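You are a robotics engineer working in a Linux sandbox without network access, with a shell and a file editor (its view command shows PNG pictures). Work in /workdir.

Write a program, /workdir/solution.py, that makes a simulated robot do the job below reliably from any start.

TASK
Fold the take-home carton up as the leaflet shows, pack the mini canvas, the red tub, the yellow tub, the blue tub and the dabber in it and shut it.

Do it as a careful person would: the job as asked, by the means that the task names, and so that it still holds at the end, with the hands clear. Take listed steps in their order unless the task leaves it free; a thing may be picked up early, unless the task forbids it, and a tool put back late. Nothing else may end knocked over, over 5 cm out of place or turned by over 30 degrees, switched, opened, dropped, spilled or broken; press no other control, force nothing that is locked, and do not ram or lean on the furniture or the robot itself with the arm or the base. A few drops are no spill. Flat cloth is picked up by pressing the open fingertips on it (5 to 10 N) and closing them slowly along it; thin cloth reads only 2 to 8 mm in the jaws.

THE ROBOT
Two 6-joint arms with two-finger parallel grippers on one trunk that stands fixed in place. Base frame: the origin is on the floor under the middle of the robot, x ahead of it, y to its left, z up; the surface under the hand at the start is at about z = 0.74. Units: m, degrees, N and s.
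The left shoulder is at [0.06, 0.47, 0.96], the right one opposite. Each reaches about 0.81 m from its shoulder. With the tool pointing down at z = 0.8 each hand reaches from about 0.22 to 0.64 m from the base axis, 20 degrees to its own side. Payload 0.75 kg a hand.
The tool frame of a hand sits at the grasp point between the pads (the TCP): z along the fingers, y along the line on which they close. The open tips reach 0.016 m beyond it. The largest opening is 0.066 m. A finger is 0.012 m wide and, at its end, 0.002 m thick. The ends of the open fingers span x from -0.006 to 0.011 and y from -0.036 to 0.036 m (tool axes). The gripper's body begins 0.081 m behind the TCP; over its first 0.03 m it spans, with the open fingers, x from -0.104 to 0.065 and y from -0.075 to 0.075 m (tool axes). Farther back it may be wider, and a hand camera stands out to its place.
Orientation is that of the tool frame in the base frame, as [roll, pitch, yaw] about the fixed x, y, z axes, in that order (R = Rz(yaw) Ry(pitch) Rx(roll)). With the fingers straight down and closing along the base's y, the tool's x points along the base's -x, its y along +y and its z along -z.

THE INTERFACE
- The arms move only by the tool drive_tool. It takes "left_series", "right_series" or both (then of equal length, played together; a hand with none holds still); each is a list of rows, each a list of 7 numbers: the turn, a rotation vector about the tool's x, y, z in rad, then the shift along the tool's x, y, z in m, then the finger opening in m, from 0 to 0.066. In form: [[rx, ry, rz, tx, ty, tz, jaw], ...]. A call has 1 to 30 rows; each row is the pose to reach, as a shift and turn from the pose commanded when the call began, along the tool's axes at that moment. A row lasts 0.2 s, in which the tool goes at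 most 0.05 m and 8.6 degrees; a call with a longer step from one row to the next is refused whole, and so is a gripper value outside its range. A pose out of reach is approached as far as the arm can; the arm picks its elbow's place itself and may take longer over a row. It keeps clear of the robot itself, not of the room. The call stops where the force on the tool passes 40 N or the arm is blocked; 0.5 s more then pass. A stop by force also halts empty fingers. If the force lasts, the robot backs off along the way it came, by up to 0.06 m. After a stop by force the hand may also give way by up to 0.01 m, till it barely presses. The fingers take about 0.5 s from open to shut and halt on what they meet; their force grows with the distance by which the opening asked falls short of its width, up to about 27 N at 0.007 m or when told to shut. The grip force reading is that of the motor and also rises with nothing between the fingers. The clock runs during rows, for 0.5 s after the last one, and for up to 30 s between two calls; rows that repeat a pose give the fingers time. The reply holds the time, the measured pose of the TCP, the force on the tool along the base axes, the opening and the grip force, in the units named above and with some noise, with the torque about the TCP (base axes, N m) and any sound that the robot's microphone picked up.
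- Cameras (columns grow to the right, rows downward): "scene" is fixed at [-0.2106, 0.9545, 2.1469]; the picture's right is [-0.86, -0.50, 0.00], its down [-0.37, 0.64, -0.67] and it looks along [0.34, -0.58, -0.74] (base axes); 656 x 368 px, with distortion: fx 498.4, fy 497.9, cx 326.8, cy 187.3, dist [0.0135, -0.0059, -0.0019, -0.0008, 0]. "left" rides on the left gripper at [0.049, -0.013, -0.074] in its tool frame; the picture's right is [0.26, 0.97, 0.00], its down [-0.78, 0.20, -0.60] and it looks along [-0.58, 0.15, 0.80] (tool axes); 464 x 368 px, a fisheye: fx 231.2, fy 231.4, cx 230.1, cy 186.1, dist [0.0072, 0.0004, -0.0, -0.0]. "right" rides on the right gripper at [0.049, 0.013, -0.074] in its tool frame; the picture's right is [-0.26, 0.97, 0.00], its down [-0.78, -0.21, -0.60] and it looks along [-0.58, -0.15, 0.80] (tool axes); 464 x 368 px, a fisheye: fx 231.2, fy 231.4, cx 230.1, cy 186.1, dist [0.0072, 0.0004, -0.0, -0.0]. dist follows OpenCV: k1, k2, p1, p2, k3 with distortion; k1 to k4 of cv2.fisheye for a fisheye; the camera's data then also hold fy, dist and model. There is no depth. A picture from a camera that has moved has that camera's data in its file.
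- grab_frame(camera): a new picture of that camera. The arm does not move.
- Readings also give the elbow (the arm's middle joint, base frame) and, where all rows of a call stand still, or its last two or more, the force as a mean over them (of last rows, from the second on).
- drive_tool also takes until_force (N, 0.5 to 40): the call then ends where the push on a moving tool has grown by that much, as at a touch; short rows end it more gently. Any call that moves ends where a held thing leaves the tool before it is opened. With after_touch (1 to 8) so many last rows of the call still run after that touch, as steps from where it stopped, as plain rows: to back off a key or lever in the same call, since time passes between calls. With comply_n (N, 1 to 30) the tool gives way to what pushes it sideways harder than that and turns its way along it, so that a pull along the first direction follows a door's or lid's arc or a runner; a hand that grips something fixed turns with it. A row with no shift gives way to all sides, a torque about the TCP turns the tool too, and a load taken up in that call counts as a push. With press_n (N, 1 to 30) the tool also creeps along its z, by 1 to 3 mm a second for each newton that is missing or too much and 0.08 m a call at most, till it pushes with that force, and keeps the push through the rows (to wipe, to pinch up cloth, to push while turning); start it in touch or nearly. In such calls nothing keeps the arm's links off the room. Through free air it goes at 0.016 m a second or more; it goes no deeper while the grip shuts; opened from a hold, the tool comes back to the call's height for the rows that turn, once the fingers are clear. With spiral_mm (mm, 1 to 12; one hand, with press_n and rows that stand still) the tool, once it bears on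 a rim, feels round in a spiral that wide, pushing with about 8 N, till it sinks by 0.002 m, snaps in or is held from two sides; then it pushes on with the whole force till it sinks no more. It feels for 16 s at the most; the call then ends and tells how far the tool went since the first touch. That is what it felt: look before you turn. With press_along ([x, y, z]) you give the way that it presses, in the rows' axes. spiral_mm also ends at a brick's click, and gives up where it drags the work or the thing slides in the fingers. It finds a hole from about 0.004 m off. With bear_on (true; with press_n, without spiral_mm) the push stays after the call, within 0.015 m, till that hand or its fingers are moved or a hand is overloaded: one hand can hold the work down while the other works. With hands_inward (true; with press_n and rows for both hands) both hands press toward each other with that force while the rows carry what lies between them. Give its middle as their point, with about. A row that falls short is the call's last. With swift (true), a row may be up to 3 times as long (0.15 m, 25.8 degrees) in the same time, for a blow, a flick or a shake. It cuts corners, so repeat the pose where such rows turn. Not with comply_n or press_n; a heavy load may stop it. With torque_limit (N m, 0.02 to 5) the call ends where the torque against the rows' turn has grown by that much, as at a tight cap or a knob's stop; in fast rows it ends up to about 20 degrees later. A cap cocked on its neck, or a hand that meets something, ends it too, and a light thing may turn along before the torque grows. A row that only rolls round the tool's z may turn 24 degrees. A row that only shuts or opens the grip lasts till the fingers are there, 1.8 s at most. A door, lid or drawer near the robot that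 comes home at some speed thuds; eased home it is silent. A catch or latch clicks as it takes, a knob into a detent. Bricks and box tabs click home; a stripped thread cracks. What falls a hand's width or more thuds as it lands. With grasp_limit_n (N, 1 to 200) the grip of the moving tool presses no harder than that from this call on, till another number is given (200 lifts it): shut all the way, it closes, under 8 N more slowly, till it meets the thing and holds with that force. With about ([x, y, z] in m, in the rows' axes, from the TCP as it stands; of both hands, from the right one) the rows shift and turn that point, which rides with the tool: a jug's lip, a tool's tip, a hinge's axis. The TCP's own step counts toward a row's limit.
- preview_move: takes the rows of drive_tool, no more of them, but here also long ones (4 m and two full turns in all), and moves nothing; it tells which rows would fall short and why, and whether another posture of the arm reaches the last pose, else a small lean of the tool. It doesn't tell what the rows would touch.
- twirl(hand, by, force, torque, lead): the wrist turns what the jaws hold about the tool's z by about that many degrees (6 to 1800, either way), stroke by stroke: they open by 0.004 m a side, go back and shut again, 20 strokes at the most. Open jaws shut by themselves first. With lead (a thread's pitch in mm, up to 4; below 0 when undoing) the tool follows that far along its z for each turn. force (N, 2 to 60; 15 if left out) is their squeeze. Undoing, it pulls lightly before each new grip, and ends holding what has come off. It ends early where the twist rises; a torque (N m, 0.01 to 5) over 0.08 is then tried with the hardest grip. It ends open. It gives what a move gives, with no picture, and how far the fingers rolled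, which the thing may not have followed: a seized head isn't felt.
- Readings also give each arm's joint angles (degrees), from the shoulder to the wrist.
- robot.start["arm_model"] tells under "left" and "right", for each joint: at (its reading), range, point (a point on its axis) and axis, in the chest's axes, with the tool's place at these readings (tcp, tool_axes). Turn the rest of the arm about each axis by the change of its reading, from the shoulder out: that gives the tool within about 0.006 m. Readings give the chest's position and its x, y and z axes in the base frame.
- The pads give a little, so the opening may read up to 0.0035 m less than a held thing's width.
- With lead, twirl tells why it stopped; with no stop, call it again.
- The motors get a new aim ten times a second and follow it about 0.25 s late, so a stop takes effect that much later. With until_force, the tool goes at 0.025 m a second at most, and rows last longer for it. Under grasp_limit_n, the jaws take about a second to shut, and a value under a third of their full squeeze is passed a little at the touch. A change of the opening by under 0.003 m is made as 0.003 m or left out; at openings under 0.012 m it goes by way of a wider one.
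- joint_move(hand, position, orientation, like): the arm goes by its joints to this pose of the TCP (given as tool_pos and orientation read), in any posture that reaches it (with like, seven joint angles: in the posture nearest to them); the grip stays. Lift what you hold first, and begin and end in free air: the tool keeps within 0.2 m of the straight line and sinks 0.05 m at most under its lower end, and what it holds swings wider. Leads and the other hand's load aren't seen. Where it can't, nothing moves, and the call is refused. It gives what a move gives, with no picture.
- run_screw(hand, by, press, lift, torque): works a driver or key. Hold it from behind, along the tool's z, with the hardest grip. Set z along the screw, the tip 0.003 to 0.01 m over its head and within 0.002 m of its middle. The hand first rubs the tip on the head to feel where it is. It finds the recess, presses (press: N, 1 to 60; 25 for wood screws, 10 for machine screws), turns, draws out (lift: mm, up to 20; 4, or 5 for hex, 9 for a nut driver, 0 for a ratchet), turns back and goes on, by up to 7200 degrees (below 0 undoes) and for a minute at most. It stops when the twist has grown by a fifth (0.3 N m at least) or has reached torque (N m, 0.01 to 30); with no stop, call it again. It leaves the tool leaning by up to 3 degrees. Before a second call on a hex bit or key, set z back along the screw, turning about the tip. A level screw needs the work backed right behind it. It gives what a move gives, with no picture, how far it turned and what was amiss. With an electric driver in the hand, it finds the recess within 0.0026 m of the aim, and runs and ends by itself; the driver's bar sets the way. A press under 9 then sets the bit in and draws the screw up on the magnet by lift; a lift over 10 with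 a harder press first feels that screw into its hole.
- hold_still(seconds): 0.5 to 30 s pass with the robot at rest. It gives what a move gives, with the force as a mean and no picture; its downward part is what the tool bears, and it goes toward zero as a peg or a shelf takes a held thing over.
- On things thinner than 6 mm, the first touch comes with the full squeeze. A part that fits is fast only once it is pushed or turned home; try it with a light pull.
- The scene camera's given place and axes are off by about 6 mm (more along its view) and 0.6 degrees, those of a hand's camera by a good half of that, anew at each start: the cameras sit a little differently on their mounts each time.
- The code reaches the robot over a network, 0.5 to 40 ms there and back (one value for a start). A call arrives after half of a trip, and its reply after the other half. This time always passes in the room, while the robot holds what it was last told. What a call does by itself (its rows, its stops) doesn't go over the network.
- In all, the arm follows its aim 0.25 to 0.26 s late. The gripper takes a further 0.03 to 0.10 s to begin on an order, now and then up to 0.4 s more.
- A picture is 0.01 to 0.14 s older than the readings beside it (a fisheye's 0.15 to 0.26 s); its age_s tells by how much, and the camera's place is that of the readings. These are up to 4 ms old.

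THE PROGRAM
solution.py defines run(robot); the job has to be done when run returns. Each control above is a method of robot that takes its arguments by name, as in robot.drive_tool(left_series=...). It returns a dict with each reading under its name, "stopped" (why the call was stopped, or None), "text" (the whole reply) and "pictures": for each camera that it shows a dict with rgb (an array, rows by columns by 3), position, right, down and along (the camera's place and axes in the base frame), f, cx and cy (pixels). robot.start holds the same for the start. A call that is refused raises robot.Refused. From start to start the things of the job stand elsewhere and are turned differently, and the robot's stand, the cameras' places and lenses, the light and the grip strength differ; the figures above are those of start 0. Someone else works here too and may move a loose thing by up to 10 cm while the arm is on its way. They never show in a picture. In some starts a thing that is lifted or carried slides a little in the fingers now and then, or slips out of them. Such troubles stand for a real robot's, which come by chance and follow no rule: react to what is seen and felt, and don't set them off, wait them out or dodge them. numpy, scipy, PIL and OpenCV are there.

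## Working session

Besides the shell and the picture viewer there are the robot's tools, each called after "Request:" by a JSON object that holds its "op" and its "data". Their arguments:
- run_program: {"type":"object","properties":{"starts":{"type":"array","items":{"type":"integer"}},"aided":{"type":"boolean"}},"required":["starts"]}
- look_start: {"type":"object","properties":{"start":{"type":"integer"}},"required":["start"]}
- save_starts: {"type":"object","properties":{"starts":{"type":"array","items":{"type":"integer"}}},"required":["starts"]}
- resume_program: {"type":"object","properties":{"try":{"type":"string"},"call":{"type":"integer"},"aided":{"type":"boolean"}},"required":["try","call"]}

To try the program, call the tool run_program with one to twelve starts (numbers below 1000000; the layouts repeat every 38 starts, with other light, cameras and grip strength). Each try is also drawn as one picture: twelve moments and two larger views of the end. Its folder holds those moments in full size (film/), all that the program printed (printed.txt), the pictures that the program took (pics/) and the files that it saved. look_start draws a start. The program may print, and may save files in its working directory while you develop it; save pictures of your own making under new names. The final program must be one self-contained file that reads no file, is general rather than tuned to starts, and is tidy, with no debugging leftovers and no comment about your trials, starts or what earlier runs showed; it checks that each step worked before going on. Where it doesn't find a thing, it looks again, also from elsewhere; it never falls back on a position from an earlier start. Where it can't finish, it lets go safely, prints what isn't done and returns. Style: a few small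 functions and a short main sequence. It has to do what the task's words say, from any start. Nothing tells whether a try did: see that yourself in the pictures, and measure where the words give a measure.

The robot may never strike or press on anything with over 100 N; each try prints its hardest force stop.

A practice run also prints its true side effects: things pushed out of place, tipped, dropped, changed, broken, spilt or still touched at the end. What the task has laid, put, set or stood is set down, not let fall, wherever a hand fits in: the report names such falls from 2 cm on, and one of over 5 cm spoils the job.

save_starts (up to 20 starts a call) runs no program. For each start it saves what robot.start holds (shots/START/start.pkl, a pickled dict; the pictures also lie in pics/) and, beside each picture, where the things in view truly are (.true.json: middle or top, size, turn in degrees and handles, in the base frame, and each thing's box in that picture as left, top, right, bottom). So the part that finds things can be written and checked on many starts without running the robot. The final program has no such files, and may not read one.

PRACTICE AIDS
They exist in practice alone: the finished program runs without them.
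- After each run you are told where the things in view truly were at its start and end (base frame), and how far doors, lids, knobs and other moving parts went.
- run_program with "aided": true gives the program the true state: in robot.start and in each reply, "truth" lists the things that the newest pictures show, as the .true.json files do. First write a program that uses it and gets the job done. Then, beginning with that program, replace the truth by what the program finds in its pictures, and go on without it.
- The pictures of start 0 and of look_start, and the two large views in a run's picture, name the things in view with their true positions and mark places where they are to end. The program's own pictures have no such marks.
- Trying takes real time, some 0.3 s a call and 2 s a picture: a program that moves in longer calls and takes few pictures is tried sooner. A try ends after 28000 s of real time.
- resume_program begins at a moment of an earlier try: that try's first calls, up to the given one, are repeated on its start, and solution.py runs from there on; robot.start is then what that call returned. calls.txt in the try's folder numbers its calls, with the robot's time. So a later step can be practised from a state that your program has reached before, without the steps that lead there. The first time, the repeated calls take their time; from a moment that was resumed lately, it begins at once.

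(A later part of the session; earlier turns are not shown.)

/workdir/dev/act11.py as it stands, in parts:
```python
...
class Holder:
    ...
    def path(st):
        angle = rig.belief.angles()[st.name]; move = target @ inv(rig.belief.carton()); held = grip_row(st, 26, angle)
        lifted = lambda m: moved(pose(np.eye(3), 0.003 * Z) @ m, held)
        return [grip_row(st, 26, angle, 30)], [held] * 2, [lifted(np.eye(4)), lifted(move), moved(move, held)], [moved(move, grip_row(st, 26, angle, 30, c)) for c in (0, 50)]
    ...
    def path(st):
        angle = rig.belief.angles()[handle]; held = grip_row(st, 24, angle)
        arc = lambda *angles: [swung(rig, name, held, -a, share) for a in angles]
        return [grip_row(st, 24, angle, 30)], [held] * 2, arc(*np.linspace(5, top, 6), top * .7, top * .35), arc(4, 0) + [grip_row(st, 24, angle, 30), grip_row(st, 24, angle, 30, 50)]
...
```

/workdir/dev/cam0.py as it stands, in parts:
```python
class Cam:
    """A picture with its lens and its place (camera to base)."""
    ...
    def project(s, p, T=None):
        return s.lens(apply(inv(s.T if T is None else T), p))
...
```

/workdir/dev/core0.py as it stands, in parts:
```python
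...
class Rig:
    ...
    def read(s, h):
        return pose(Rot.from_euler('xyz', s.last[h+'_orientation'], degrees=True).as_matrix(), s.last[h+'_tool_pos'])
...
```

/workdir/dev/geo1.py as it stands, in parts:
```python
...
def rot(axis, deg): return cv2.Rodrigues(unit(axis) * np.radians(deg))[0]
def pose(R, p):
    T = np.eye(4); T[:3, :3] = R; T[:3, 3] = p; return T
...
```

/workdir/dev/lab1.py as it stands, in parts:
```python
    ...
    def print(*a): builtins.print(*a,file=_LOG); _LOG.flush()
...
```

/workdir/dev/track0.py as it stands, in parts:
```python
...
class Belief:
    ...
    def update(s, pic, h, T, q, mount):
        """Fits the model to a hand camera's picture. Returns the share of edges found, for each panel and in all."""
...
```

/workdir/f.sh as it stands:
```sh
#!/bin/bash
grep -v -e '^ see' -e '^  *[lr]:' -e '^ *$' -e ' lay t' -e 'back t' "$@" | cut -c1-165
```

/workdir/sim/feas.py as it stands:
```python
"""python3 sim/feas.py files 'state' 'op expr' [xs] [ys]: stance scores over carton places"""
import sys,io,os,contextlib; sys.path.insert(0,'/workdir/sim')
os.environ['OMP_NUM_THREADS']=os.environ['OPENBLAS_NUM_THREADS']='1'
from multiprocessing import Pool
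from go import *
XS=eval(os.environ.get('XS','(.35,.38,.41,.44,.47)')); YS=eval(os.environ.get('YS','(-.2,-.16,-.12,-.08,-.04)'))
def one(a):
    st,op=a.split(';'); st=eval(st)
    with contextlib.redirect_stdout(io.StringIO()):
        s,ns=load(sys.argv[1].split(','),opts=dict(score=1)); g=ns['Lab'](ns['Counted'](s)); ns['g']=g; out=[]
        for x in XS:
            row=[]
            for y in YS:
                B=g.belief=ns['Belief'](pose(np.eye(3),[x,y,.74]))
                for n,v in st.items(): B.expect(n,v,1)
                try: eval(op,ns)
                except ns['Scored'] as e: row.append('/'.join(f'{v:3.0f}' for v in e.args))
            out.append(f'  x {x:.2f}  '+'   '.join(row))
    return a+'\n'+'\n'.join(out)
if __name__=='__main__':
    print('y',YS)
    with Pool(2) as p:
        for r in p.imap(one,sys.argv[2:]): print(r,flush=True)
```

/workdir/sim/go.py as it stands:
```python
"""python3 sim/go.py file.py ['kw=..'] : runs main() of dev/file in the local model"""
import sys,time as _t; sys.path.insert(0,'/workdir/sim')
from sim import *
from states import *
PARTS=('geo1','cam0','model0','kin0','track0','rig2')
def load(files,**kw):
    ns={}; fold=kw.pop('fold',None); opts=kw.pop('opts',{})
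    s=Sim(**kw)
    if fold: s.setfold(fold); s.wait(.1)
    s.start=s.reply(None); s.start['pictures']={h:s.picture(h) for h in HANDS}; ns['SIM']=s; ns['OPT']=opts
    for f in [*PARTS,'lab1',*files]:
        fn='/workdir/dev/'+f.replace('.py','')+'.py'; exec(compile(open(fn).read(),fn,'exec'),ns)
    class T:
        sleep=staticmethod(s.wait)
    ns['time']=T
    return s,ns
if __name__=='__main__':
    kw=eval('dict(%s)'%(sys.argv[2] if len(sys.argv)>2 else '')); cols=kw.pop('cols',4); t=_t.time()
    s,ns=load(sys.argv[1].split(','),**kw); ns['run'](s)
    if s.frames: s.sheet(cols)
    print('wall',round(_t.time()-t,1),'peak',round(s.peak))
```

View /workdir/scratch/a.png

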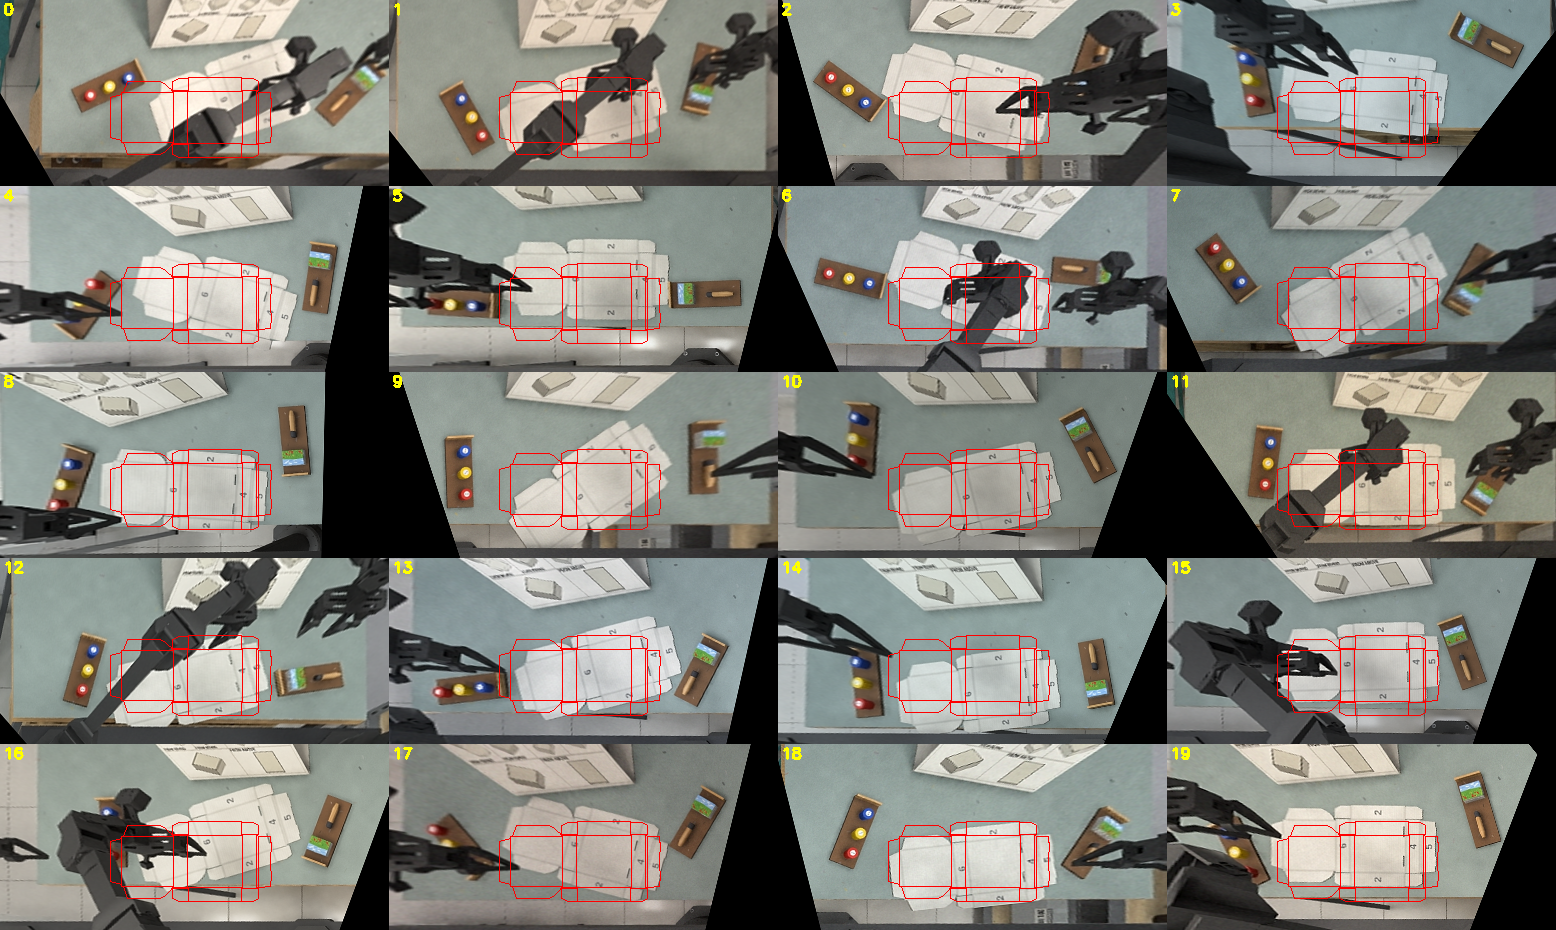

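```bash
cd /workdir; python3 - <<'E'
s=open('sim/feas.py').read()
s=s.replace("B=g.belief=ns['Belief'](pose(np.eye(3),[x,y,.74]))","B=g.belief=ns['Belief'](pose(rot([0,0,1],YAW),[x,y,.74]))").replace("def one(a):","YAW=float(os.environ.get('YAW',0))\ndef one(a):")
s=s.replace("'/'.join(f'{v:3.0f}' for v in e.args)","f'{max(-99,min(e.args)):3.0f}'+'wh'[int(np.argmin(e.args))]").replace("'   '.join(row)","' '.join(row)")
s=s.replace("for r in p.imap(one,sys.argv[2:]): print(r,flush=True)","""R=[r.split('\\n') for r in p.imap(one,sys.argv[2:])]
    for k in range(0,len(R),4):
        for i,rows in enumerate(zip(*R[k:k+4])): print(' |'.join((r.split(';')[1][:43] if i==0 else r).ljust(43) for r in rows))""")
open('sim/feas.py','w').write(s)
E
export XS="(.34,.37,.40,.43,.46)" YS="(-.2,-.17,-.14,-.11,-.08,-.05)"
time python3 sim/feas.py act11,j1 "{};start_flap(g,'sideR')" "dict(sideR=7);stand(g,'sideR',0)" "dict(sideR=45);stand(g,'sideR',0)" "dict(sideR=82);start_flap(g,'sideL')" "dict(sideR=82,sideL=7);stand(g,'sideL',0)" "dict(sideR=82,sideL=45);stand(g,'sideL',0)" "E(83,0);fold_ear(g,'fearR','right')" "E(83,0);fold_ear(g,'fearL','right')" "E(83,0);fold_ear(g,'bearR','left')" "E(83,0);fold_ear(g,'bearL','left')" "E(83,0);fold_ear(g,'bearR','right')" "E(83,0);fold_ear(g,'bearL','right')" "E(83);rock(g,'front','sideL','left',[45,20],('front',[0,20,-20],-22),38,.4)" "PRE();roll_front(g,'right')"
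```

```text
y (-0.2, -0.17, -0.14, -0.11, -0.08, -0.05)
start_flap(g,'sideR')                       |stand(g,'sideR',0)                          |stand(g,'sideR',0)                          |start_flap(g,'sideL')                      
  x 0.34   -2w  -2w  -2w  -2w  -2w  -2w     |  x 0.34    8h  11h  13h  13h  12w  12w     |  x 0.34    6w   5w   6w   9w  10w   9w     |  x 0.34    5h   9h   9h   3w   6w   6w    
  x 0.37   -4h   1w   1w   1w   1w   1w     |  x 0.37    6h  11h  12h  13h  12w  10w     |  x 0.37    5h   8w   9w  10w  10w   8w     |  x 0.37   11h  12h  12h  13h   6w   9w    
  x 0.40  -21h  -1h   4h   7h  11h  13h     |  x 0.40    4h   9h  11h  12w   9w   6w     |  x 0.40    4h   7h  10w  11w   8w   7w     |  x 0.40   13h  13w  13w  13w   7w   9w    
  x 0.43  -37h -17h   1h   5h   7h  11h     |  x 0.43    2h   5h  10w   7w   4w   0w     |  x 0.43    0h   6h   9h   8w   6w   3w     |  x 0.43   12h  13w  13w   9w   8w   5w    
  x 0.46  -45h -33h -12h   1h   5h   7h     |  x 0.46   -9h   4h   3w  -0w  -4w -23w     |  x 0.46   -5h   2h   6h   5w   2w  -3w     |  x 0.46   10h   9w   6w   5w   1w   1w    
stand(g,'sideL',0)                          |stand(g,'sideL',0)                          |fold_ear(g,'fearR','right')                 |fold_ear(g,'fearL','right')                
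  x 0.34   -2w  -2w  -2w  -2w  -2w  -2w     |  x 0.34    5w   7w   6w   5w   5w   5w     |  x 0.34    4h   6h  11h  12h  13h  12w     |  x 0.34    2w   2w   2w   3w   1w   1w    
  x 0.37    1w   1w   1w   1w   1w   1w     |  x 0.37    4h   7w   7w   6w   6w   6w     |  x 0.37   -1h   5h   8h  11h  12h  13w     |  x 0.37    4w   4w   4w   4w   1w   1w    
  x 0.40    2h   5h   9h  12h  12w  12w     |  x 0.40    4h   7h   4w  10w   7w   7w     |  x 0.40  -26h   1h   6h   8h  11h  11w     |  x 0.40    8h   5w   6w   4w   4w   3w    
  x 0.43   -6h   4h   7h   5w  12h  13w     |  x 0.43   -0h   5h   9h   8w  10w   9w     |  x 0.43  -45h -23h   1h   6h   8h   8w     |  x 0.43    6h   9w   9w   9w   6w   6w    
  x 0.46  -10h  -1h   5h   8h  10h  12h     |  x 0.46   -6h   1h   6h  10h   9w  10w     |  x 0.46  -45h -45h -24h   0h   5h   4w     |  x 0.46    4h   7h   9w   9w   8w   8w    
fold_ear(g,'bearR','left')                  |fold_ear(g,'bearL','left')                  |fold_ear(g,'bearR','right')                 |fold_ear(g,'bearL','right')                
  x 0.34  -27w  -3w   2w   6w   8w  10w     |  x 0.34   -0w   1w   2w   2w   2w   2w     |  x 0.34  -45h -45h -41h -32w -30w -31w     |  x 0.34  -34h -32w -27h -23h -20h -21h    
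  x 0.37  -44w -21w  -3w   2w   6w   8w     |  x 0.37   -0w  -0w  -0w  -0w  -0w   2w     |  x 0.37  -45h -45h -45h -32w -33w -39w     |  x 0.37  -45h -32h -27w -23h -30w -21h    
  x 0.40  -44w -44w -21w  -3w   2w   5w     |  x 0.40    4w   3w   2w   2w   2w   1w     |  x 0.40  -45h -45h -45h -45h -44w -44w     |  x 0.40  -45h -33h -33h -27w -32w -21h    
  x 0.43  -44w -44w -44w -26w  -4w   0w     |  x 0.43    3w   6w   6w   6w   4w   5w     |  x 0.43  -45h -45h -45h -45h -45h -44w     |  x 0.43  -45h -45h -33h -32w -27w -29w    
  x 0.46  -44w -44w -44w -44w -41w  -8w     |  x 0.46    2w   6w   7w   6w   5w   5w     |  x 0.46  -45h -45h -45h -45h -45h -45h     |  x 0.46  -45h -45h -33h -32h -27w -33w    
rock(g,'front','sideL','left',[45,20],('fro |roll_front(g,'right')                      
  x 0.34  -39w -38w  -1w  -1w   5w   7w     |  x 0.34    6h   9h   7w  11h  11h  11h    
  x 0.37  -39w -38w  -1w   5w   5w  10w     |  x 0.37    4h   7h  10h   7w  11h  11h    
  x 0.40  -39w -39w -33w   6w   6w   8w     |  x 0.40    2h   6h   8h   7w  11h  11h    
  x 0.43  -39w -39w -38w   2w   7w   8w     |  x 0.43   -1h   5h   6h   9h   7w  11h    
  x 0.46  -39w -39w -38w -22w   6w   8w     |  x 0.46   -3h   1h   5h   7h   9h   6w    
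real	3m11.407s
user	6m12.454s
sys	0m2.015s
```

```bash
cd /workdir; cat scratch/rd.py scratch/lv.py; python3 scratch/lv.py 032_start9 1 3 0 1 2 3 4 5
```

```text
import pickle,glob
def rd(run):
    f=open(sorted(glob.glob(f'/workdir/runs/{run}*'))[-1]+'/log.pkl','rb'); out=[]
    while True:
        try: x=pickle.load(f)
        except EOFError: return out
        out+=x if isinstance(x,list) else [x]
#!/usr/bin/env python3
import sys,cv2,numpy as np,pickle,glob
# usage: lv.py run scale cols tags...
run,sc,cols=sys.argv[1],float(sys.argv[2]),int(sys.argv[3])
run=sorted(glob.glob(f'/workdir/runs/{run}*'))[-1]
sys.path.insert(0,"/workdir/scratch"); from rd import rd; L=rd(sys.argv[1])
tags=sys.argv[4:]
ims=[]
for i,e in enumerate(L):
    if tags and e['tag'] not in tags and str(i) not in tags: continue
    im=e['pic']['rgb'][:,:,::-1].copy()
    if e['cam']!='scene': im=cv2.rotate(im,cv2.ROTATE_180)
    im=cv2.resize(im,None,fx=sc,fy=sc,interpolation=cv2.INTER_CUBIC if sc>=1 else cv2.INTER_AREA)
    cv2.putText(im,f"{i} {e['cam']} {e['tag']}",(4,14),0,0.5,(0,255,255),1)
    ims.append(im)
H=max(i.shape[0] for i in ims);W=max(i.shape[1] for i in ims)
ims=[np.pad(i,((0,H-i.shape[0]),(0,W-i.shape[1]),(0,0))) for i in ims]
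while len(ims)%cols: ims.append(np.zeros((H,W,3),np.uint8))
cv2.imwrite('/workdir/scratch/a.png',np.vstack([np.hstack(ims[i:i+cols]) for i in range(0,len(ims),cols)]))
```

View /workdir/scratch/a.png

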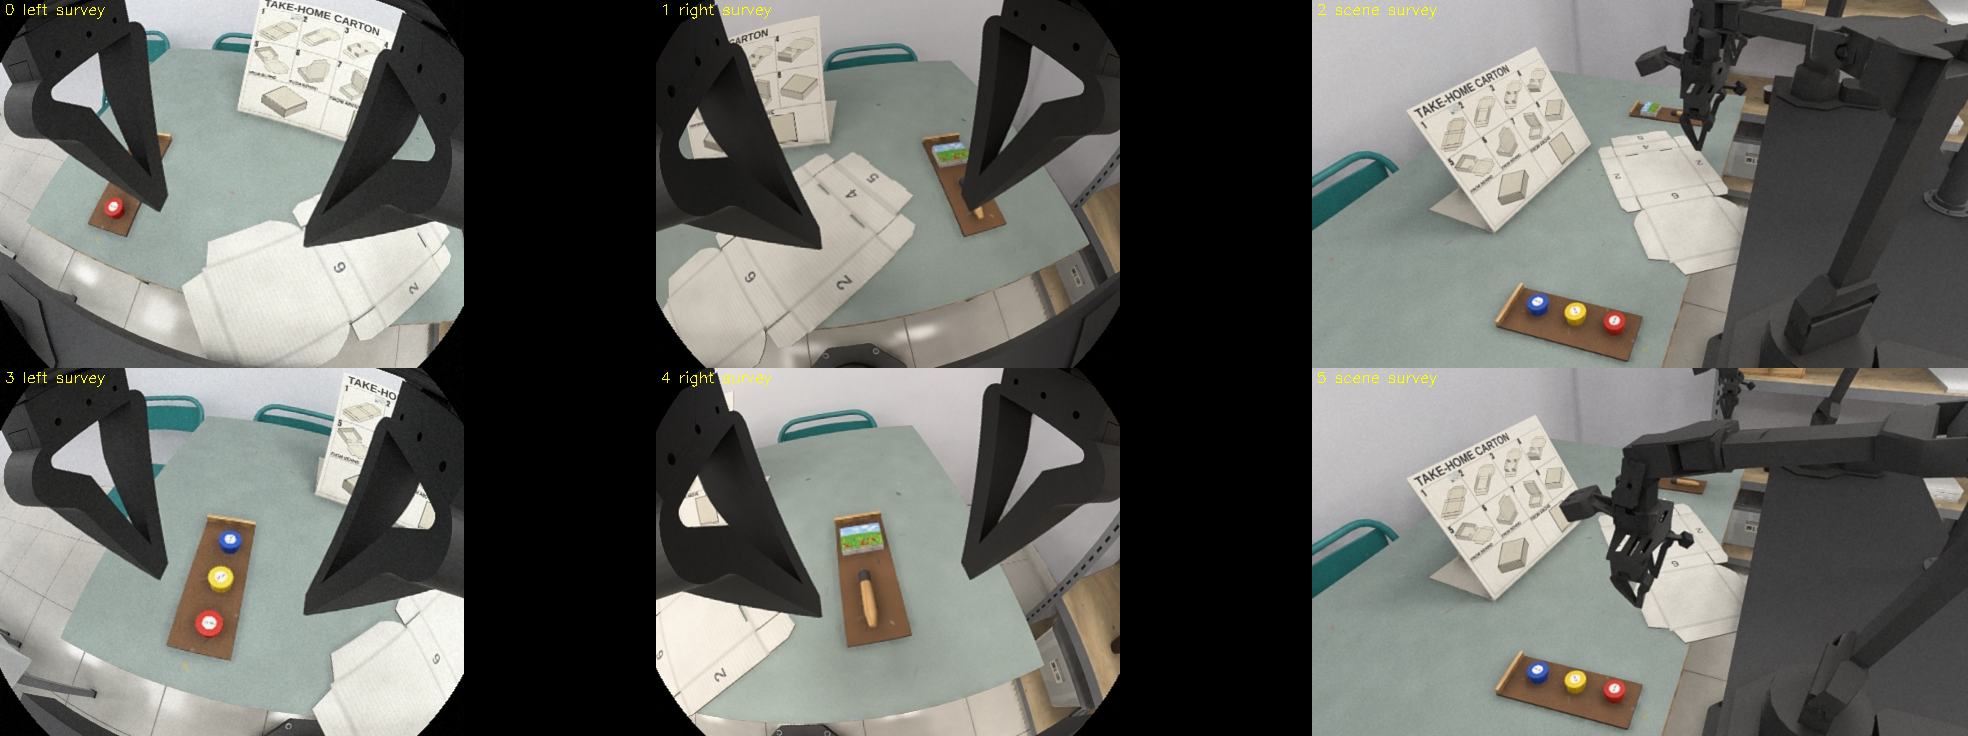

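```bash
cd /workdir; grep -il 'drag' dev/*.py runs/*/solution.py | head -30; grep -i -h 'drag' runs/0[01]*/log.txt runs/0[01]*/printed.txt 2>/dev/null | head -30 | cut -c1-220; ./f.sh runs/032_start14/log.txt | head -30; grep -h -E 'slid to' runs/03[012]_*/log.txt | cut -c1-150
```

```text
dev/act1.py
dev/act10.py
dev/act11.py
dev/act8.py
dev/act9.py
dev/e5.py
dev/e8.py
runs/012_start15/solution.py
runs/016_start3/solution.py
runs/021_start15/solution.py
runs/022_start15/solution.py
runs/032_start1/solution.py
runs/032_start10/solution.py
runs/032_start11/solution.py
runs/032_start14/solution.py
runs/032_start15/solution.py
runs/032_start18/solution.py
runs/032_start8/solution.py
runs/032_start9/solution.py
runs/033_start8/solution.py
runs/034_start8/solution.py
runs/035_start8/solution.py
#6 dragged t=7.0 tip [-22.1  40.    8.6] F [11.  5.  9.] {} [0.394, -0.076, 0.741] 1.0 0 
#6 dragged t=6.6 tip [20.  15.4 12.3] F [12.  6. 11.] {} [0.471, -0.104, 0.741] -7.0 0 
 stance back left along 121 lean -30 tilt 0 side 1 score 11.9 comfort 15 room 52
 stance back right along -121 lean -15 tilt 0 side -1 score -4.0 comfort 12 room -3 [-3, -3] [-3, -3] [-3, -3] [80, 49, 73, -18, 54, -97] [73, 58, 56, -16, 63, -100]
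   !! 10 right hand out of reach: row 12 (row 12: the arm would meet the robot's body; short by 0.011 m and 0.0 degrees)
#18 slid to [0.4 -0.09] t=13.7 | l [221 146 57] e[27 9 1] F[-0 -1 -5] gap 0.0/25 | | [0.345, -0.093, 0.741] 7.0 0
== mark 18 placed
 stance back left along 121 lean -30 tilt 0 side 1 score 12.2 comfort 15 room 52
 stance back right along -121 lean -15 tilt 0 side -1 score -3.0 comfort 12 room -3 [-3, -3] [-3, -3] [-3, -3] [80, 49, 73, -18, 54, -97] [73, 58, 56, -16, 63, -100]
#27 slid to [0.4 -0.09] t=22.4 | l [225 153 52] e[32 15 -3] F[-1 1 -5] gap 0.0/25 | | [0.345, -0.093, 0.741] 7.0 0
== mark 27 placed
 stance sideR left along 75 lean -30 tilt 0 side -1 score 13.5 comfort 18 room 50
 stance sideL right along -30 lean 0 tilt -7 side 1 score -2.7 comfort 21 room -4 [-4, 73, 149] [-4, 73, 149] [-4, 73, 139] [65, 27, 117, -11, 33, -23] [57, 17, 100,
 stance sideR left along 75 lean -30 tilt 0 side -1 score 13.5 comfort 18 room 50
 stance sideL right along -30 lean 0 tilt -7 side 1 score -2.7 comfort 21 room -4 [-4, 73, 149] [-4, 73, 149] [-4, 73, 139] [65, 27, 117, -11, 33, -23] [57, 17, 100,
 stance sideR left along 75 lean -30 tilt 0 side -1 score 13.5 comfort 18 room 50
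  bears 17.0 reads [-10.  10.  23.]
TIP sideR lean 0 F6.5 sh0.2 g0.1 [4: 0.0 g0.1] -> 0.0 [0.345, -0.093, 0.741] 7.0
== mark 46 sideR
 stance back left along 121 lean -30 tilt 0 side 1 score 11.8 comfort 15 room 52
 stance back right along -121 lean -15 tilt 0 side -1 score -3.7 comfort 12 room -3 [-3, -3] [-3, -3] [-3, -3] [80, 49, 73, -18, 54, -97] [73, 58, 56, -16, 63, -100]
   !! 54 right hand out of reach: row 4 (row 4: the arm is stretched; short by 0.018 m and 0.0 degrees)
#55 slid to [0.4 -0.09] t=52.2 | l [239 178 63] e[45 40 8] F[1 -0 -5] gap 0.0/24 | | [0.345, -0.093, 0.741] 7.0 0
== mark 55 placed
 stance back left along 121 lean -30 tilt 0 side 1 score 12.2 comfort 15 room 52
 stance back right along -121 lean -15 tilt 0 side -1 score -3.4 comfort 12 room -3 [-3, -3] [-3, -3] [-3, -3] [80, 49, 73, -18, 54, -97] [73, 58, 56, -16, 63, -100]
#64 slid to [0.4 -0.09] t=59.8 | l [285 134 96] e[90 -1 39] F[-12 12  1] gap 0.0/25 | | [0.345, -0.093, 0.741] 7.0 0
== mark 64 placed
 stance sideR left along 75 lean -30 tilt 0 side -1 score 13.4 comfort 18 room 50
 stance sideL right along -30 lean 0 tilt -7 side 1 score -2.9 comfort 21 room -4 [-4, 73, 149] [-4, 73, 149] [-4, 73, 139] [65, 27, 117, -11, 33, -23] [57, 17, 100,
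 stance sideR left along 75 lean -30 tilt 0 side -1 score 13.4 comfort 18 room 50
 stance sideL right along -30 lean 0 tilt -7 side 1 score -2.9 comfort 21 room -4 [-4, 73, 149] [-4, 73, 149] [-4, 73, 139] [65, 27, 117, -11, 33, -23] [57, 17, 100,
#10 slid to [0.405 -0.07 ] t=10.2 | l [-2 198 64] e[-3 -2 1] F[-0 -2 -4] gap 0.0/20 | | [0.43, -0.072, 0.742] 8.0 0
#19 slid to [0.405 -0.07 ] t=17.7 | l [0 198 64] e[-2 -0 2] F[1 0 -4] gap 0.0/20 | | [0.419, -0.072, 0.742] 5.0 0
#68 slid to [0.405 -0.07 ] t=72.4 | l [1 190 61] e[-1 -0 -2] F[-1 0 -4] gap 0.0/19 | sideL=47 | [0.421, -0.074, 0.742] 6.0 0
#77 slid to [0.405 -0.07 ] t=79.8 | l [4 193 66] e[3 3 3] F[-1 1 -5] gap 0.0/20 | | [0.419, -0.074, 0.742] 5.0 0
#128 slid to [0.37 -0.06] t=135.3 | l [-7 192 66] e[1 4 3] F[-0 1 -6] gap 0.0/20 | | [0.379, -0.062, 0.742] 1.0 0
#198 slid to [0.37 -0.06] t=210.1 | l [-9 183 63] e[-1 -1 0] F[-1 1 -4] gap 0.0/19 | | [0.37, -0.058, 0.742] -2.0 0
#237 slid to [0.41 -0.07] t=257.7 | l [-3 191 63] e[5 5 -0] F[-0 -0 -5] gap 0.0/0 | | [0.41, -0.071, 0.742] -2.0 0
#262 slid to [0.41 -0.07] t=287.0 | l [2 59 77] e[6 5 -1] F[-1 1 -5] gap 0.0/0 | back=4 sideL=95 | [0.453, 0.076, 0.742] 35.0 0
#271 slid to [0.41 -0.07] t=298.5 | l [-6 198 61] e[0 2 -2] F[0 -0 -5] gap 0.0/0 | front=0 back=2 lid=4 | [0.432, -0.069, 0.742] 5.0 0
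#9 slid to [0.405 -0.07 ] t=9.5 | l [15 200 62] e[3 3 -2] F[-1 0 -4] gap 0.0/26 | | [0.41, -0.072, 0.742] 5.0 0
#58 slid to [0.405 -0.07 ] t=60.1 | l [6 195 64] e[1 3 0] F[-1 1 -4] gap 0.0/26 | sideL=46 | [0.416, -0.076, 0.742] 5.0 0
#91 slid to [0.405 -0.07 ] t=92.3 | l [0 187 65] e[1 2 1] F[-2 1 -5] gap 0.0/26 | | [0.411, -0.07, 0.742] 2.0 0
#113 slid to [0.37 -0.06] t=118.7 | l [-3 186 66] e[1 1 2] F[1 -1 -4] gap 0.0/26 | | [0.376, -0.059, 0.742] 1.0 0
#181 slid to [0.37 -0.06] t=191.0 | l [-7 192 66] e[-2 -1 2] F[0 -0 -5] gap 0.0/26 | | [0.368, -0.058, 0.742] -2.0 0
#220 slid to [0.41 -0.07] t=237.8 | l [-3 185 66] e[1 1 2] F[-1 1 -4] gap 0.0/26 | | [0.41, -0.069, 0.742] -1.0 0
#244 slid to [0.41 -0.07] t=264.3 | l [2 190 66] e[1 1 2] F[-1 0 -5] gap 0.0/26 | | [0.424, -0.073, 0.742] 5.0 0
#54 slid to [0.405 -0.07 ] t=54.3 | l [12 197 64] e[3 2 -0] F[0 -0 -5] gap 0.0/20 | | [0.436, -0.077, 0.742] 12.0 0
#63 slid to [0.405 -0.07 ] t=62.0 | l [9 195 66] e[4 4 2] F[1 -1 -5] gap 0.0/20 | | [0.43, -0.074, 0.742] 9.0 0
#118 slid to [0.405 -0.07 ] t=118.2 | l [7 197 63] e[3 3 -1] F[0 0 -5] gap 0.0/20 | sideL=44 | [0.43, -0.076, 0.742] 9.0 0
#126 slid to [0.405 -0.07 ] t=124.7 | l [7 194 62] e[1 2 -2] F[0 1 -5] gap 0.0/20 | | [0.425, -0.075, 0.742] 8.0 0
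#162 slid to [0.405 -0.07 ] t=158.4 | l [3 187 68] e[2 -0 4] F[-1 0 -4] gap 0.0/20 | | [0.419, -0.071, 0.742] 5.0 0
#185 slid to [0.37 -0.06] t=185.1 | l [-3 187 64] e[1 1 0] F[-0 1 -4] gap 0.0/19 | | [0.38, -0.06, 0.742] 2.0 0
#254 slid to [0.37 -0.06] t=256.3 | l [-20 190 66] e[-3 -3 2] F[0 1 -5] gap 0.0/20 | | [0.369, -0.059, 0.742] -5.0 0
#277 slid to [0.37 -0.06] t=281.4 | l [-15 188 65] e[-3 -3 1] F[-1 1 -5] gap 0.0/20 | | [0.371, -0.057, 0.742] -3.0 0
#302 slid to [0.41 -0.07] t=309.1 | l [1 187 67] e[5 6 3] F[0 1 -5] gap 0.0/1 | | [0.408, -0.066, 0.742] -2.0 0
#326 slid to [0.41 -0.07] t=336.9 | l [-5 194 64] e[-1 -0 0] F[1 -1 -6] gap 0.0/1 | | [0.42, -0.069, 0.742] 2.0 0
#10 slid to [0.405 -0.07 ] t=9.7 | l [48 207 54] e[9 19 -11] F[-0 8 -9] gap 0.0/25 | | [0.382, -0.066, 0.742] 5.0 0
#19 slid to [0.405 -0.07 ] t=17.4 | l [12 213 54] e[9 19 -10] F[-0 9 -9] gap 0.0/25 | | [0.405, -0.068, 0.742] 1.0 0
#70 slid to [0.405 -0.07 ] t=68.0 | l [10 190 68] e[2 1 4] F[-1 1 -4] gap 0.0/25 | | [0.41, -0.073, 0.742] 4.0 0
#128 slid to [0.405 -0.07 ] t=125.7 | l [5 194 64] e[1 3 -0] F[-1 1 -5] gap 0.0/25 | | [0.417, -0.076, 0.742] 5.0 0
#156 slid to [0.405 -0.07 ] t=156.1 | l [4 193 63] e[1 3 -1] F[-0 1 -5] gap 0.0/25 | sideL=42 | [0.415, -0.074, 0.742] 4.0 0
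#207 slid to [0.37 -0.06] t=212.4 | l [-7 190 69] e[-3 2 4] F[-1 1 -5] gap 0.0/25 | | [0.379, -0.062, 0.742] 2.0 0
#280 slid to [0.37 -0.06] t=289.3 | l [38 123 62] e[-2 -4 3] F[0 -0 -4] gap 0.0/0 | front=-2 back=2 sideR=95 fearR=11 bearR=-30 | [0.315, 0.015, 0.768
#289 slid to [0.37 -0.06] t=300.7 | l [-168  35  85] e[4 -0 7] F[9 -16  1] gap 0.0/0 | | [0.219, 0.106, 0.102] -162.0 135
#10 slid to [0.405 -0.07 ] t=9.5 | l [8 195 68] e[1 6 4] F[-3 9 0] gap 0.0/0 | | [0.391, -0.063, 0.742] -2.0 0
#19 slid to [0.405 -0.07 ] t=15.9 | l [8 197 68] e[5 6 4] F[-4 9 0] gap 0.0/0 | | [0.395, -0.065, 0.742] -2.0 0
#118 slid to [0.37 -0.06] t=124.6 | l [-2 186 66] e[0 0 2] F[0 2 -5] gap 0.0/0 | | [0.378, -0.06, 0.742] 2.0 0
#18 slid to [0.4 -0.09] t=14.3 | l [113 152 51] e[-1 2 -6] F[-0 1 -4] gap 0.0/20 | | [0.415, -0.088, 0.742] 2.0 0
#49 slid to [0.4 -0.09] t=44.4 | l [115 157 57] e[2 2 2] F[-2 1 -5] gap 0.0/19 | sideR=7 | [0.41, -0.089, 0.742] 1.0 0
#38 slid to [0.4 -0.09] t=28.8 | l [129 154 56] e[3 -2 1] F[-1 0 -5] gap 0.0/0 | | [0.393, -0.089, 0.742] 0.0 0
#18 slid to [0.4 -0.09] t=13.3 | l [126 170 52] e[-1 1 -4] F[-1 1 -5] gap 0.0/26 | | [0.382, -0.092, 0.742] -3.0 0
#27 slid to [0.4 -0.09] t=20.9 | l [127 165 55] e[-1 -2 0] F[-2 1 -5] gap 0.0/25 | | [0.382, -0.091, 0.742] -4.0 0
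#77 slid to [0.4 -0.09] t=72.3 | l [25 126 119] e[-90 -44 59] F[8 -10 -2] gap 0.0/26 | sideR=44 | [0.387, -0.107, 0.742] -4.0 0
#86 slid to [0.4 -0.09] t=79.9 | l [28 125 118] e[-88 -45 58] F[9 -9 -3] gap 0.0/26 | | [0.387, -0.107, 0.742] -4.0 0
#124 slid to [0.4 -0.09] t=115.5 | l [38 145 185] e[-83 -26 125] F[6 -8 -2] gap 0.0/26 | | [0.387, -0.107, 0.742] -4.0 0
#133 slid to [0.4 -0.09] t=123.1 | l [14 172 196] e[-106  1 136] F[6 -9 0] gap 0.0/27 | | [0.387, -0.107, 0.742] -4.0 0
#171 slid to [0.4 -0.09] t=159.0 | l [93 329 254] e[-31 142 199] F[-0 -1 -5] gap 0.0/26 | | [0.387, -0.107, 0.742] -4.0 0
#180 slid to [0.4 -0.09] t=166.5 | l [92 328 253] e[-31 141 197] F[0 1 -5] gap 0.0/26 | | [0.387, -0.107, 0.742] -4.0 0
#218 slid to [0.4 -0.09] t=206.0 | l [91 328 254] e[-32 142 198] F[-0 1 -6] gap 0.0/26 | | [0.387, -0.107, 0.742] -4.0 0
#227 slid to [0.4 -0.09] t=213.7 | l [92 328 255] e[-32 142 199] F[0 1 -4] gap 0.0/26 | | [0.387, -0.107, 0.742] -4.0 0
#265 slid to [0.4 -0.09] t=252.8 | l [95 328 255] e[-29 141 199] F[-0 1 -6] gap 0.0/26 | | [0.387, -0.107, 0.742] -4.0 0
#274 slid to [0.4 -0.09] t=260.2 | l [92 328 255] e[-32 141 199] F[-0 0 -6] gap 0.0/26 | | [0.387, -0.107, 0.742] -4.0 0
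#312 slid to [0.4 -0.09] t=299.1 | l [94 330 254] e[-30 143 197] F[0 1 -5] gap 0.0/26 | | [0.387, -0.107, 0.742] -4.0 0
#321 slid to [0.4 -0.09] t=306.7 | l [91 328 257] e[-33 141 200] F[1 1 -5] gap 0.0/26 | | [0.387, -0.107, 0.742] -4.0 0
#18 slid to [0.4 -0.09] t=13.7 | l [221 146 57] e[27 9 1] F[-0 -1 -5] gap 0.0/25 | | [0.345, -0.093, 0.741] 7.0 0
#27 slid to [0.4 -0.09] t=22.4 | l [225 153 52] e[32 15 -3] F[-1 1 -5] gap 0.0/25 | | [0.345, -0.093, 0.741] 7.0 0
#55 slid to [0.4 -0.09] t=52.2 | l [239 178 63] e[45 40 8] F[1 -0 -5] gap 0.0/24 | | [0.345, -0.093, 0.741] 7.0 0
#64 slid to [0.4 -0.09] t=59.8 | l [285 134 96] e[90 -1 39] F[-12 12  1] gap 0.0/25 | | [0.345, -0.093, 0.741] 7.0 0
#93 slid to [0.4 -0.09] t=86.8 | l [221 121 170] e[25 -15 112] F[1 -0 -4] gap 0.0/25 | | [0.345, -0.093, 0.741] 7.0 0
#102 slid to [0.4 -0.09] t=95.8 | l [218 120 170] e[23 -16 112] F[1 -1 -6] gap 0.0/24 | | [0.345, -0.093, 0.741] 7.0 0
#131 slid to [0.4 -0.09] t=125.6 | l [235 162 219] e[39 24 167] F[-1 1 -3] gap 0.0/24 | | [0.345, -0.093, 0.741] 7.0 0
#140 slid to [0.4 -0.09] t=133.4 | l [260 126 228] e[64 -9 175] F[6 -11 -1] gap 0.0/25 | | [0.345, -0.093, 0.741] 7.0 0
#159 slid to [0.4 -0.09] t=149.1 | l [143 162  4] e[-49 22 -50] F[-5 6 2] gap 0.0/25 | | [0.345, -0.093, 0.741] 7.0 0
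#175 slid to [0.4 -0.09] t=161.1 | l [143 161  4] e[-45 10 -51] F[-3 5 0] gap 0.0/0 | | [0.352, -0.103, 0.742] 7.0 0
#184 slid to [0.4 -0.09] t=168.6 | l [89 191 36] e[-58 23 -19] F[7 -9 -5] gap 0.0/0 | | [0.386, -0.108, 0.742] 4.0 0
#212 slid to [0.4 -0.09] t=195.2 | l [60 213 28] e[-61 40 -26] F[7 -9 -5] gap 0.0/0 | | [0.411, -0.114, 0.742] 4.0 0
#221 slid to [0.4 -0.09] t=205.0 | l [55 207 26] e[-46 42 -27] F[4 -6 -6] gap 0.0/0 | | [0.427, -0.101, 0.742] 3.0 0
#249 slid to [0.4 -0.09] t=232.4 | l [65 236 32] e[-33 62 -21] F[4 -7 -6] gap 0.0/0 | | [0.43, -0.109, 0.742] 3.0 0
#258 slid to [0.4 -0.09] t=239.8 | l [66 239 31] e[-18 56 -22] F[5 -7 -6] gap 0.0/0 | | [0.441, -0.116, 0.742] 2.0 0
#18 slid to [0.4 -0.09] t=12.9 | l [120 157 58] e[3 -3 3] F[2 -1 -5] gap 0.0/19 | | [0.402, -0.092, 0.742] 0.0 0
#81 slid to [0.4 -0.09] t=74.4 | l [119 163 54] e[-2 2 -2] F[-1 -0 -4] gap 0.0/20 | sideR=45 | [0.398, -0.092, 0.742] -1.0 0
#18 slid to [0.4 -0.09] t=13.3 | l [140 157 50] e[0 0 -5] F[-1 1 -5] gap 0.0/25 | | [0.383, -0.091, 0.742] 1.0 0
#64 slid to [0.4 -0.09] t=60.7 | l [27 113 109] e[-105 -51  52] F[8 -10 -2] gap 0.0/25 | sideR=42 | [0.386, -0.104, 0.742] 0.0 0
#73 slid to [0.4 -0.09] t=68.5 | l [25 113 111] e[-107 -52  53] F[8 -9 -2] gap 0.0/26 | | [0.386, -0.104, 0.742] 0.0 0
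#111 slid to [0.4 -0.09] t=109.0 | l [33 165 154] e[-100  0  97] F[8 -9 -1] gap 0.0/25 | | [0.386, -0.104, 0.742] 0.0 0
#120 slid to [0.4 -0.09] t=116.7 | l [35 165 155] e[-97  1 98] F[8 -8 -2] gap 0.0/25 | | [0.386, -0.104, 0.742] 0.0 0
#158 slid to [0.4 -0.09] t=158.1 | l [36 163 159] e[-96 -1 101] F[8 -8 -0] gap 0.0/25 | | [0.386, -0.104, 0.742] 0.0 0
#167 slid to [0.4 -0.09] t=165.7 | l [35 162 159] e[-97 -1 101] F[8 -8 -1] gap 0.0/25 | | [0.386, -0.104, 0.742] 0.0 0
#205 slid to [0.4 -0.09] t=207.7 | l [34 163 157] e[-98  0 99] F[7 -8 -1] gap 0.0/25 | | [0.386, -0.104, 0.742] 0.0 0
#214 slid to [0.4 -0.09] t=215.2 | l [37 163 160] e[-95 -1 102] F[8 -8 -1] gap 0.0/25 | | [0.386, -0.104, 0.742] 0.0 0
#252 slid to [0.4 -0.09] t=256.3 | l [35 163 156] e[-97 -1 98] F[7 -8 -2] gap 0.0/25 | | [0.386, -0.104, 0.742] 0.0 0
#261 slid to [0.4 -0.09] t=263.9 | l [37 160 160] e[-95 -3 102] F[7 -8 -2] gap 0.0/25 | | [0.386, -0.104, 0.742] 0.0 0
#299 slid to [0.4 -0.09] t=305.5 | l [34 165 157] e[-98  2 99] F[8 -8 -2] gap 0.0/26 | | [0.386, -0.104, 0.742] 0.0 0
#308 slid to [0.4 -0.09] t=313.3 | l [36 162 159] e[-96 -1 102] F[7 -7 -2] gap 0.0/25 | | [0.386, -0.104, 0.742] 0.0 0
#18 slid to [0.4 -0.09] t=13.5 | l [119 155 57] e[1 -1 2] F[1 -2 -6] gap 0.0/24 | | [0.404, -0.09, 0.742] 1.0 0
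#18 slid to [0.4 -0.09] t=15.9 | l [124 166 52] e[1 2 -4] F[-1 0 -5] gap 0.0/23 | | [0.39, -0.092, 0.742] -2.0 0
```

```bash
cd /workdir; cat > scratch/p1.py <<'E'
import sys,pickle; sys.path.insert(0,'/workdir/scratch'); from rd import rd
for f in ('geo1','cam0','model0','kin0'): exec(open('/workdir/dev/'+f+'.py').read())
S={n:[e for e in rd(f'032_start{n}') if e['tag']=='survey'] for n in (1,8,9,10,11,14,15,18)}
pickle.dump(S,open('/workdir/scratch/survey.pkl','wb'))
rows=[[],[]]
for n,L in S.items():
    T={}
    for e in L: T.update(e['truth'])
    for k,(i,names) in enumerate(((3,['yellow tub']),(4,['dabber','mini canvas']))):
        e=L[i]; c=Cam(e['pic']); p=np.mean([T[m]['centre'] for m in names],0); r=.0011
        P=np.stack([*np.meshgrid(p[0]-np.arange(-140,140)*r,p[1]-np.arange(-110,110)*r,indexing='ij'),np.full((280,220),.755)],-1)
        uv=c.project(P,e['read']@e['mount']).astype(np.float32); rows[k].append(cv2.remap(c.rgb,uv[...,0],uv[...,1],cv2.INTER_CUBIC)[...,::-1])
    print(n,{k:(v['centre'],v['yaw'],v['size']) for k,v in T.items() if 'board' in k})
cv2.imwrite('/workdir/scratch/a.png',np.vstack([np.hstack(r) for r in rows]))
E
python3 scratch/p1.py
```

```text
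1 {'canvas board': ([0.452, -0.401, 0.749], -124.0, [0.09, 0.24, 0.018]), 'tub board': ([0.493, 0.422, 0.749], -112.0, [0.09, 0.24, 0.018])}
8 {'tub board': ([0.419, 0.415, 0.749], -110.0, [0.09, 0.24, 0.018]), 'canvas board': ([0.551, -0.354, 0.749], 94.0, [0.09, 0.24, 0.018])}
9 {'canvas board': ([0.483, -0.387, 0.749], -89.0, [0.09, 0.24, 0.018]), 'tub board': ([0.436, 0.443, 0.749], -88.0, [0.09, 0.24, 0.018])}
10 {'tub board': ([0.562, 0.369, 0.749], -94.0, [0.09, 0.24, 0.018]), 'canvas board': ([0.539, -0.414, 0.749], -63.0, [0.09, 0.24, 0.018])}
11 {'canvas board': ([0.403, -0.442, 0.749], 57.0, [0.09, 0.24, 0.018]), 'tub board': ([0.47, 0.335, 0.749], -98.0, [0.09, 0.24, 0.018])}
14 {'canvas board': ([0.404, -0.428, 0.749], 101.0, [0.09, 0.24, 0.018]), 'tub board': ([0.366, 0.383, 0.749], -84.0, [0.09, 0.24, 0.018])}
15 {'canvas board': ([0.455, -0.358, 0.749], -70.0, [0.09, 0.24, 0.018]), 'tub board': ([0.45, 0.443, 0.749], 165.0, [0.09, 0.24, 0.018])}
18 {'canvas board': ([0.452, -0.401, 0.749], -124.0, [0.09, 0.24, 0.018]), 'tub board': ([0.493, 0.422, 0.749], -112.0, [0.09, 0.24, 0.018])}
```

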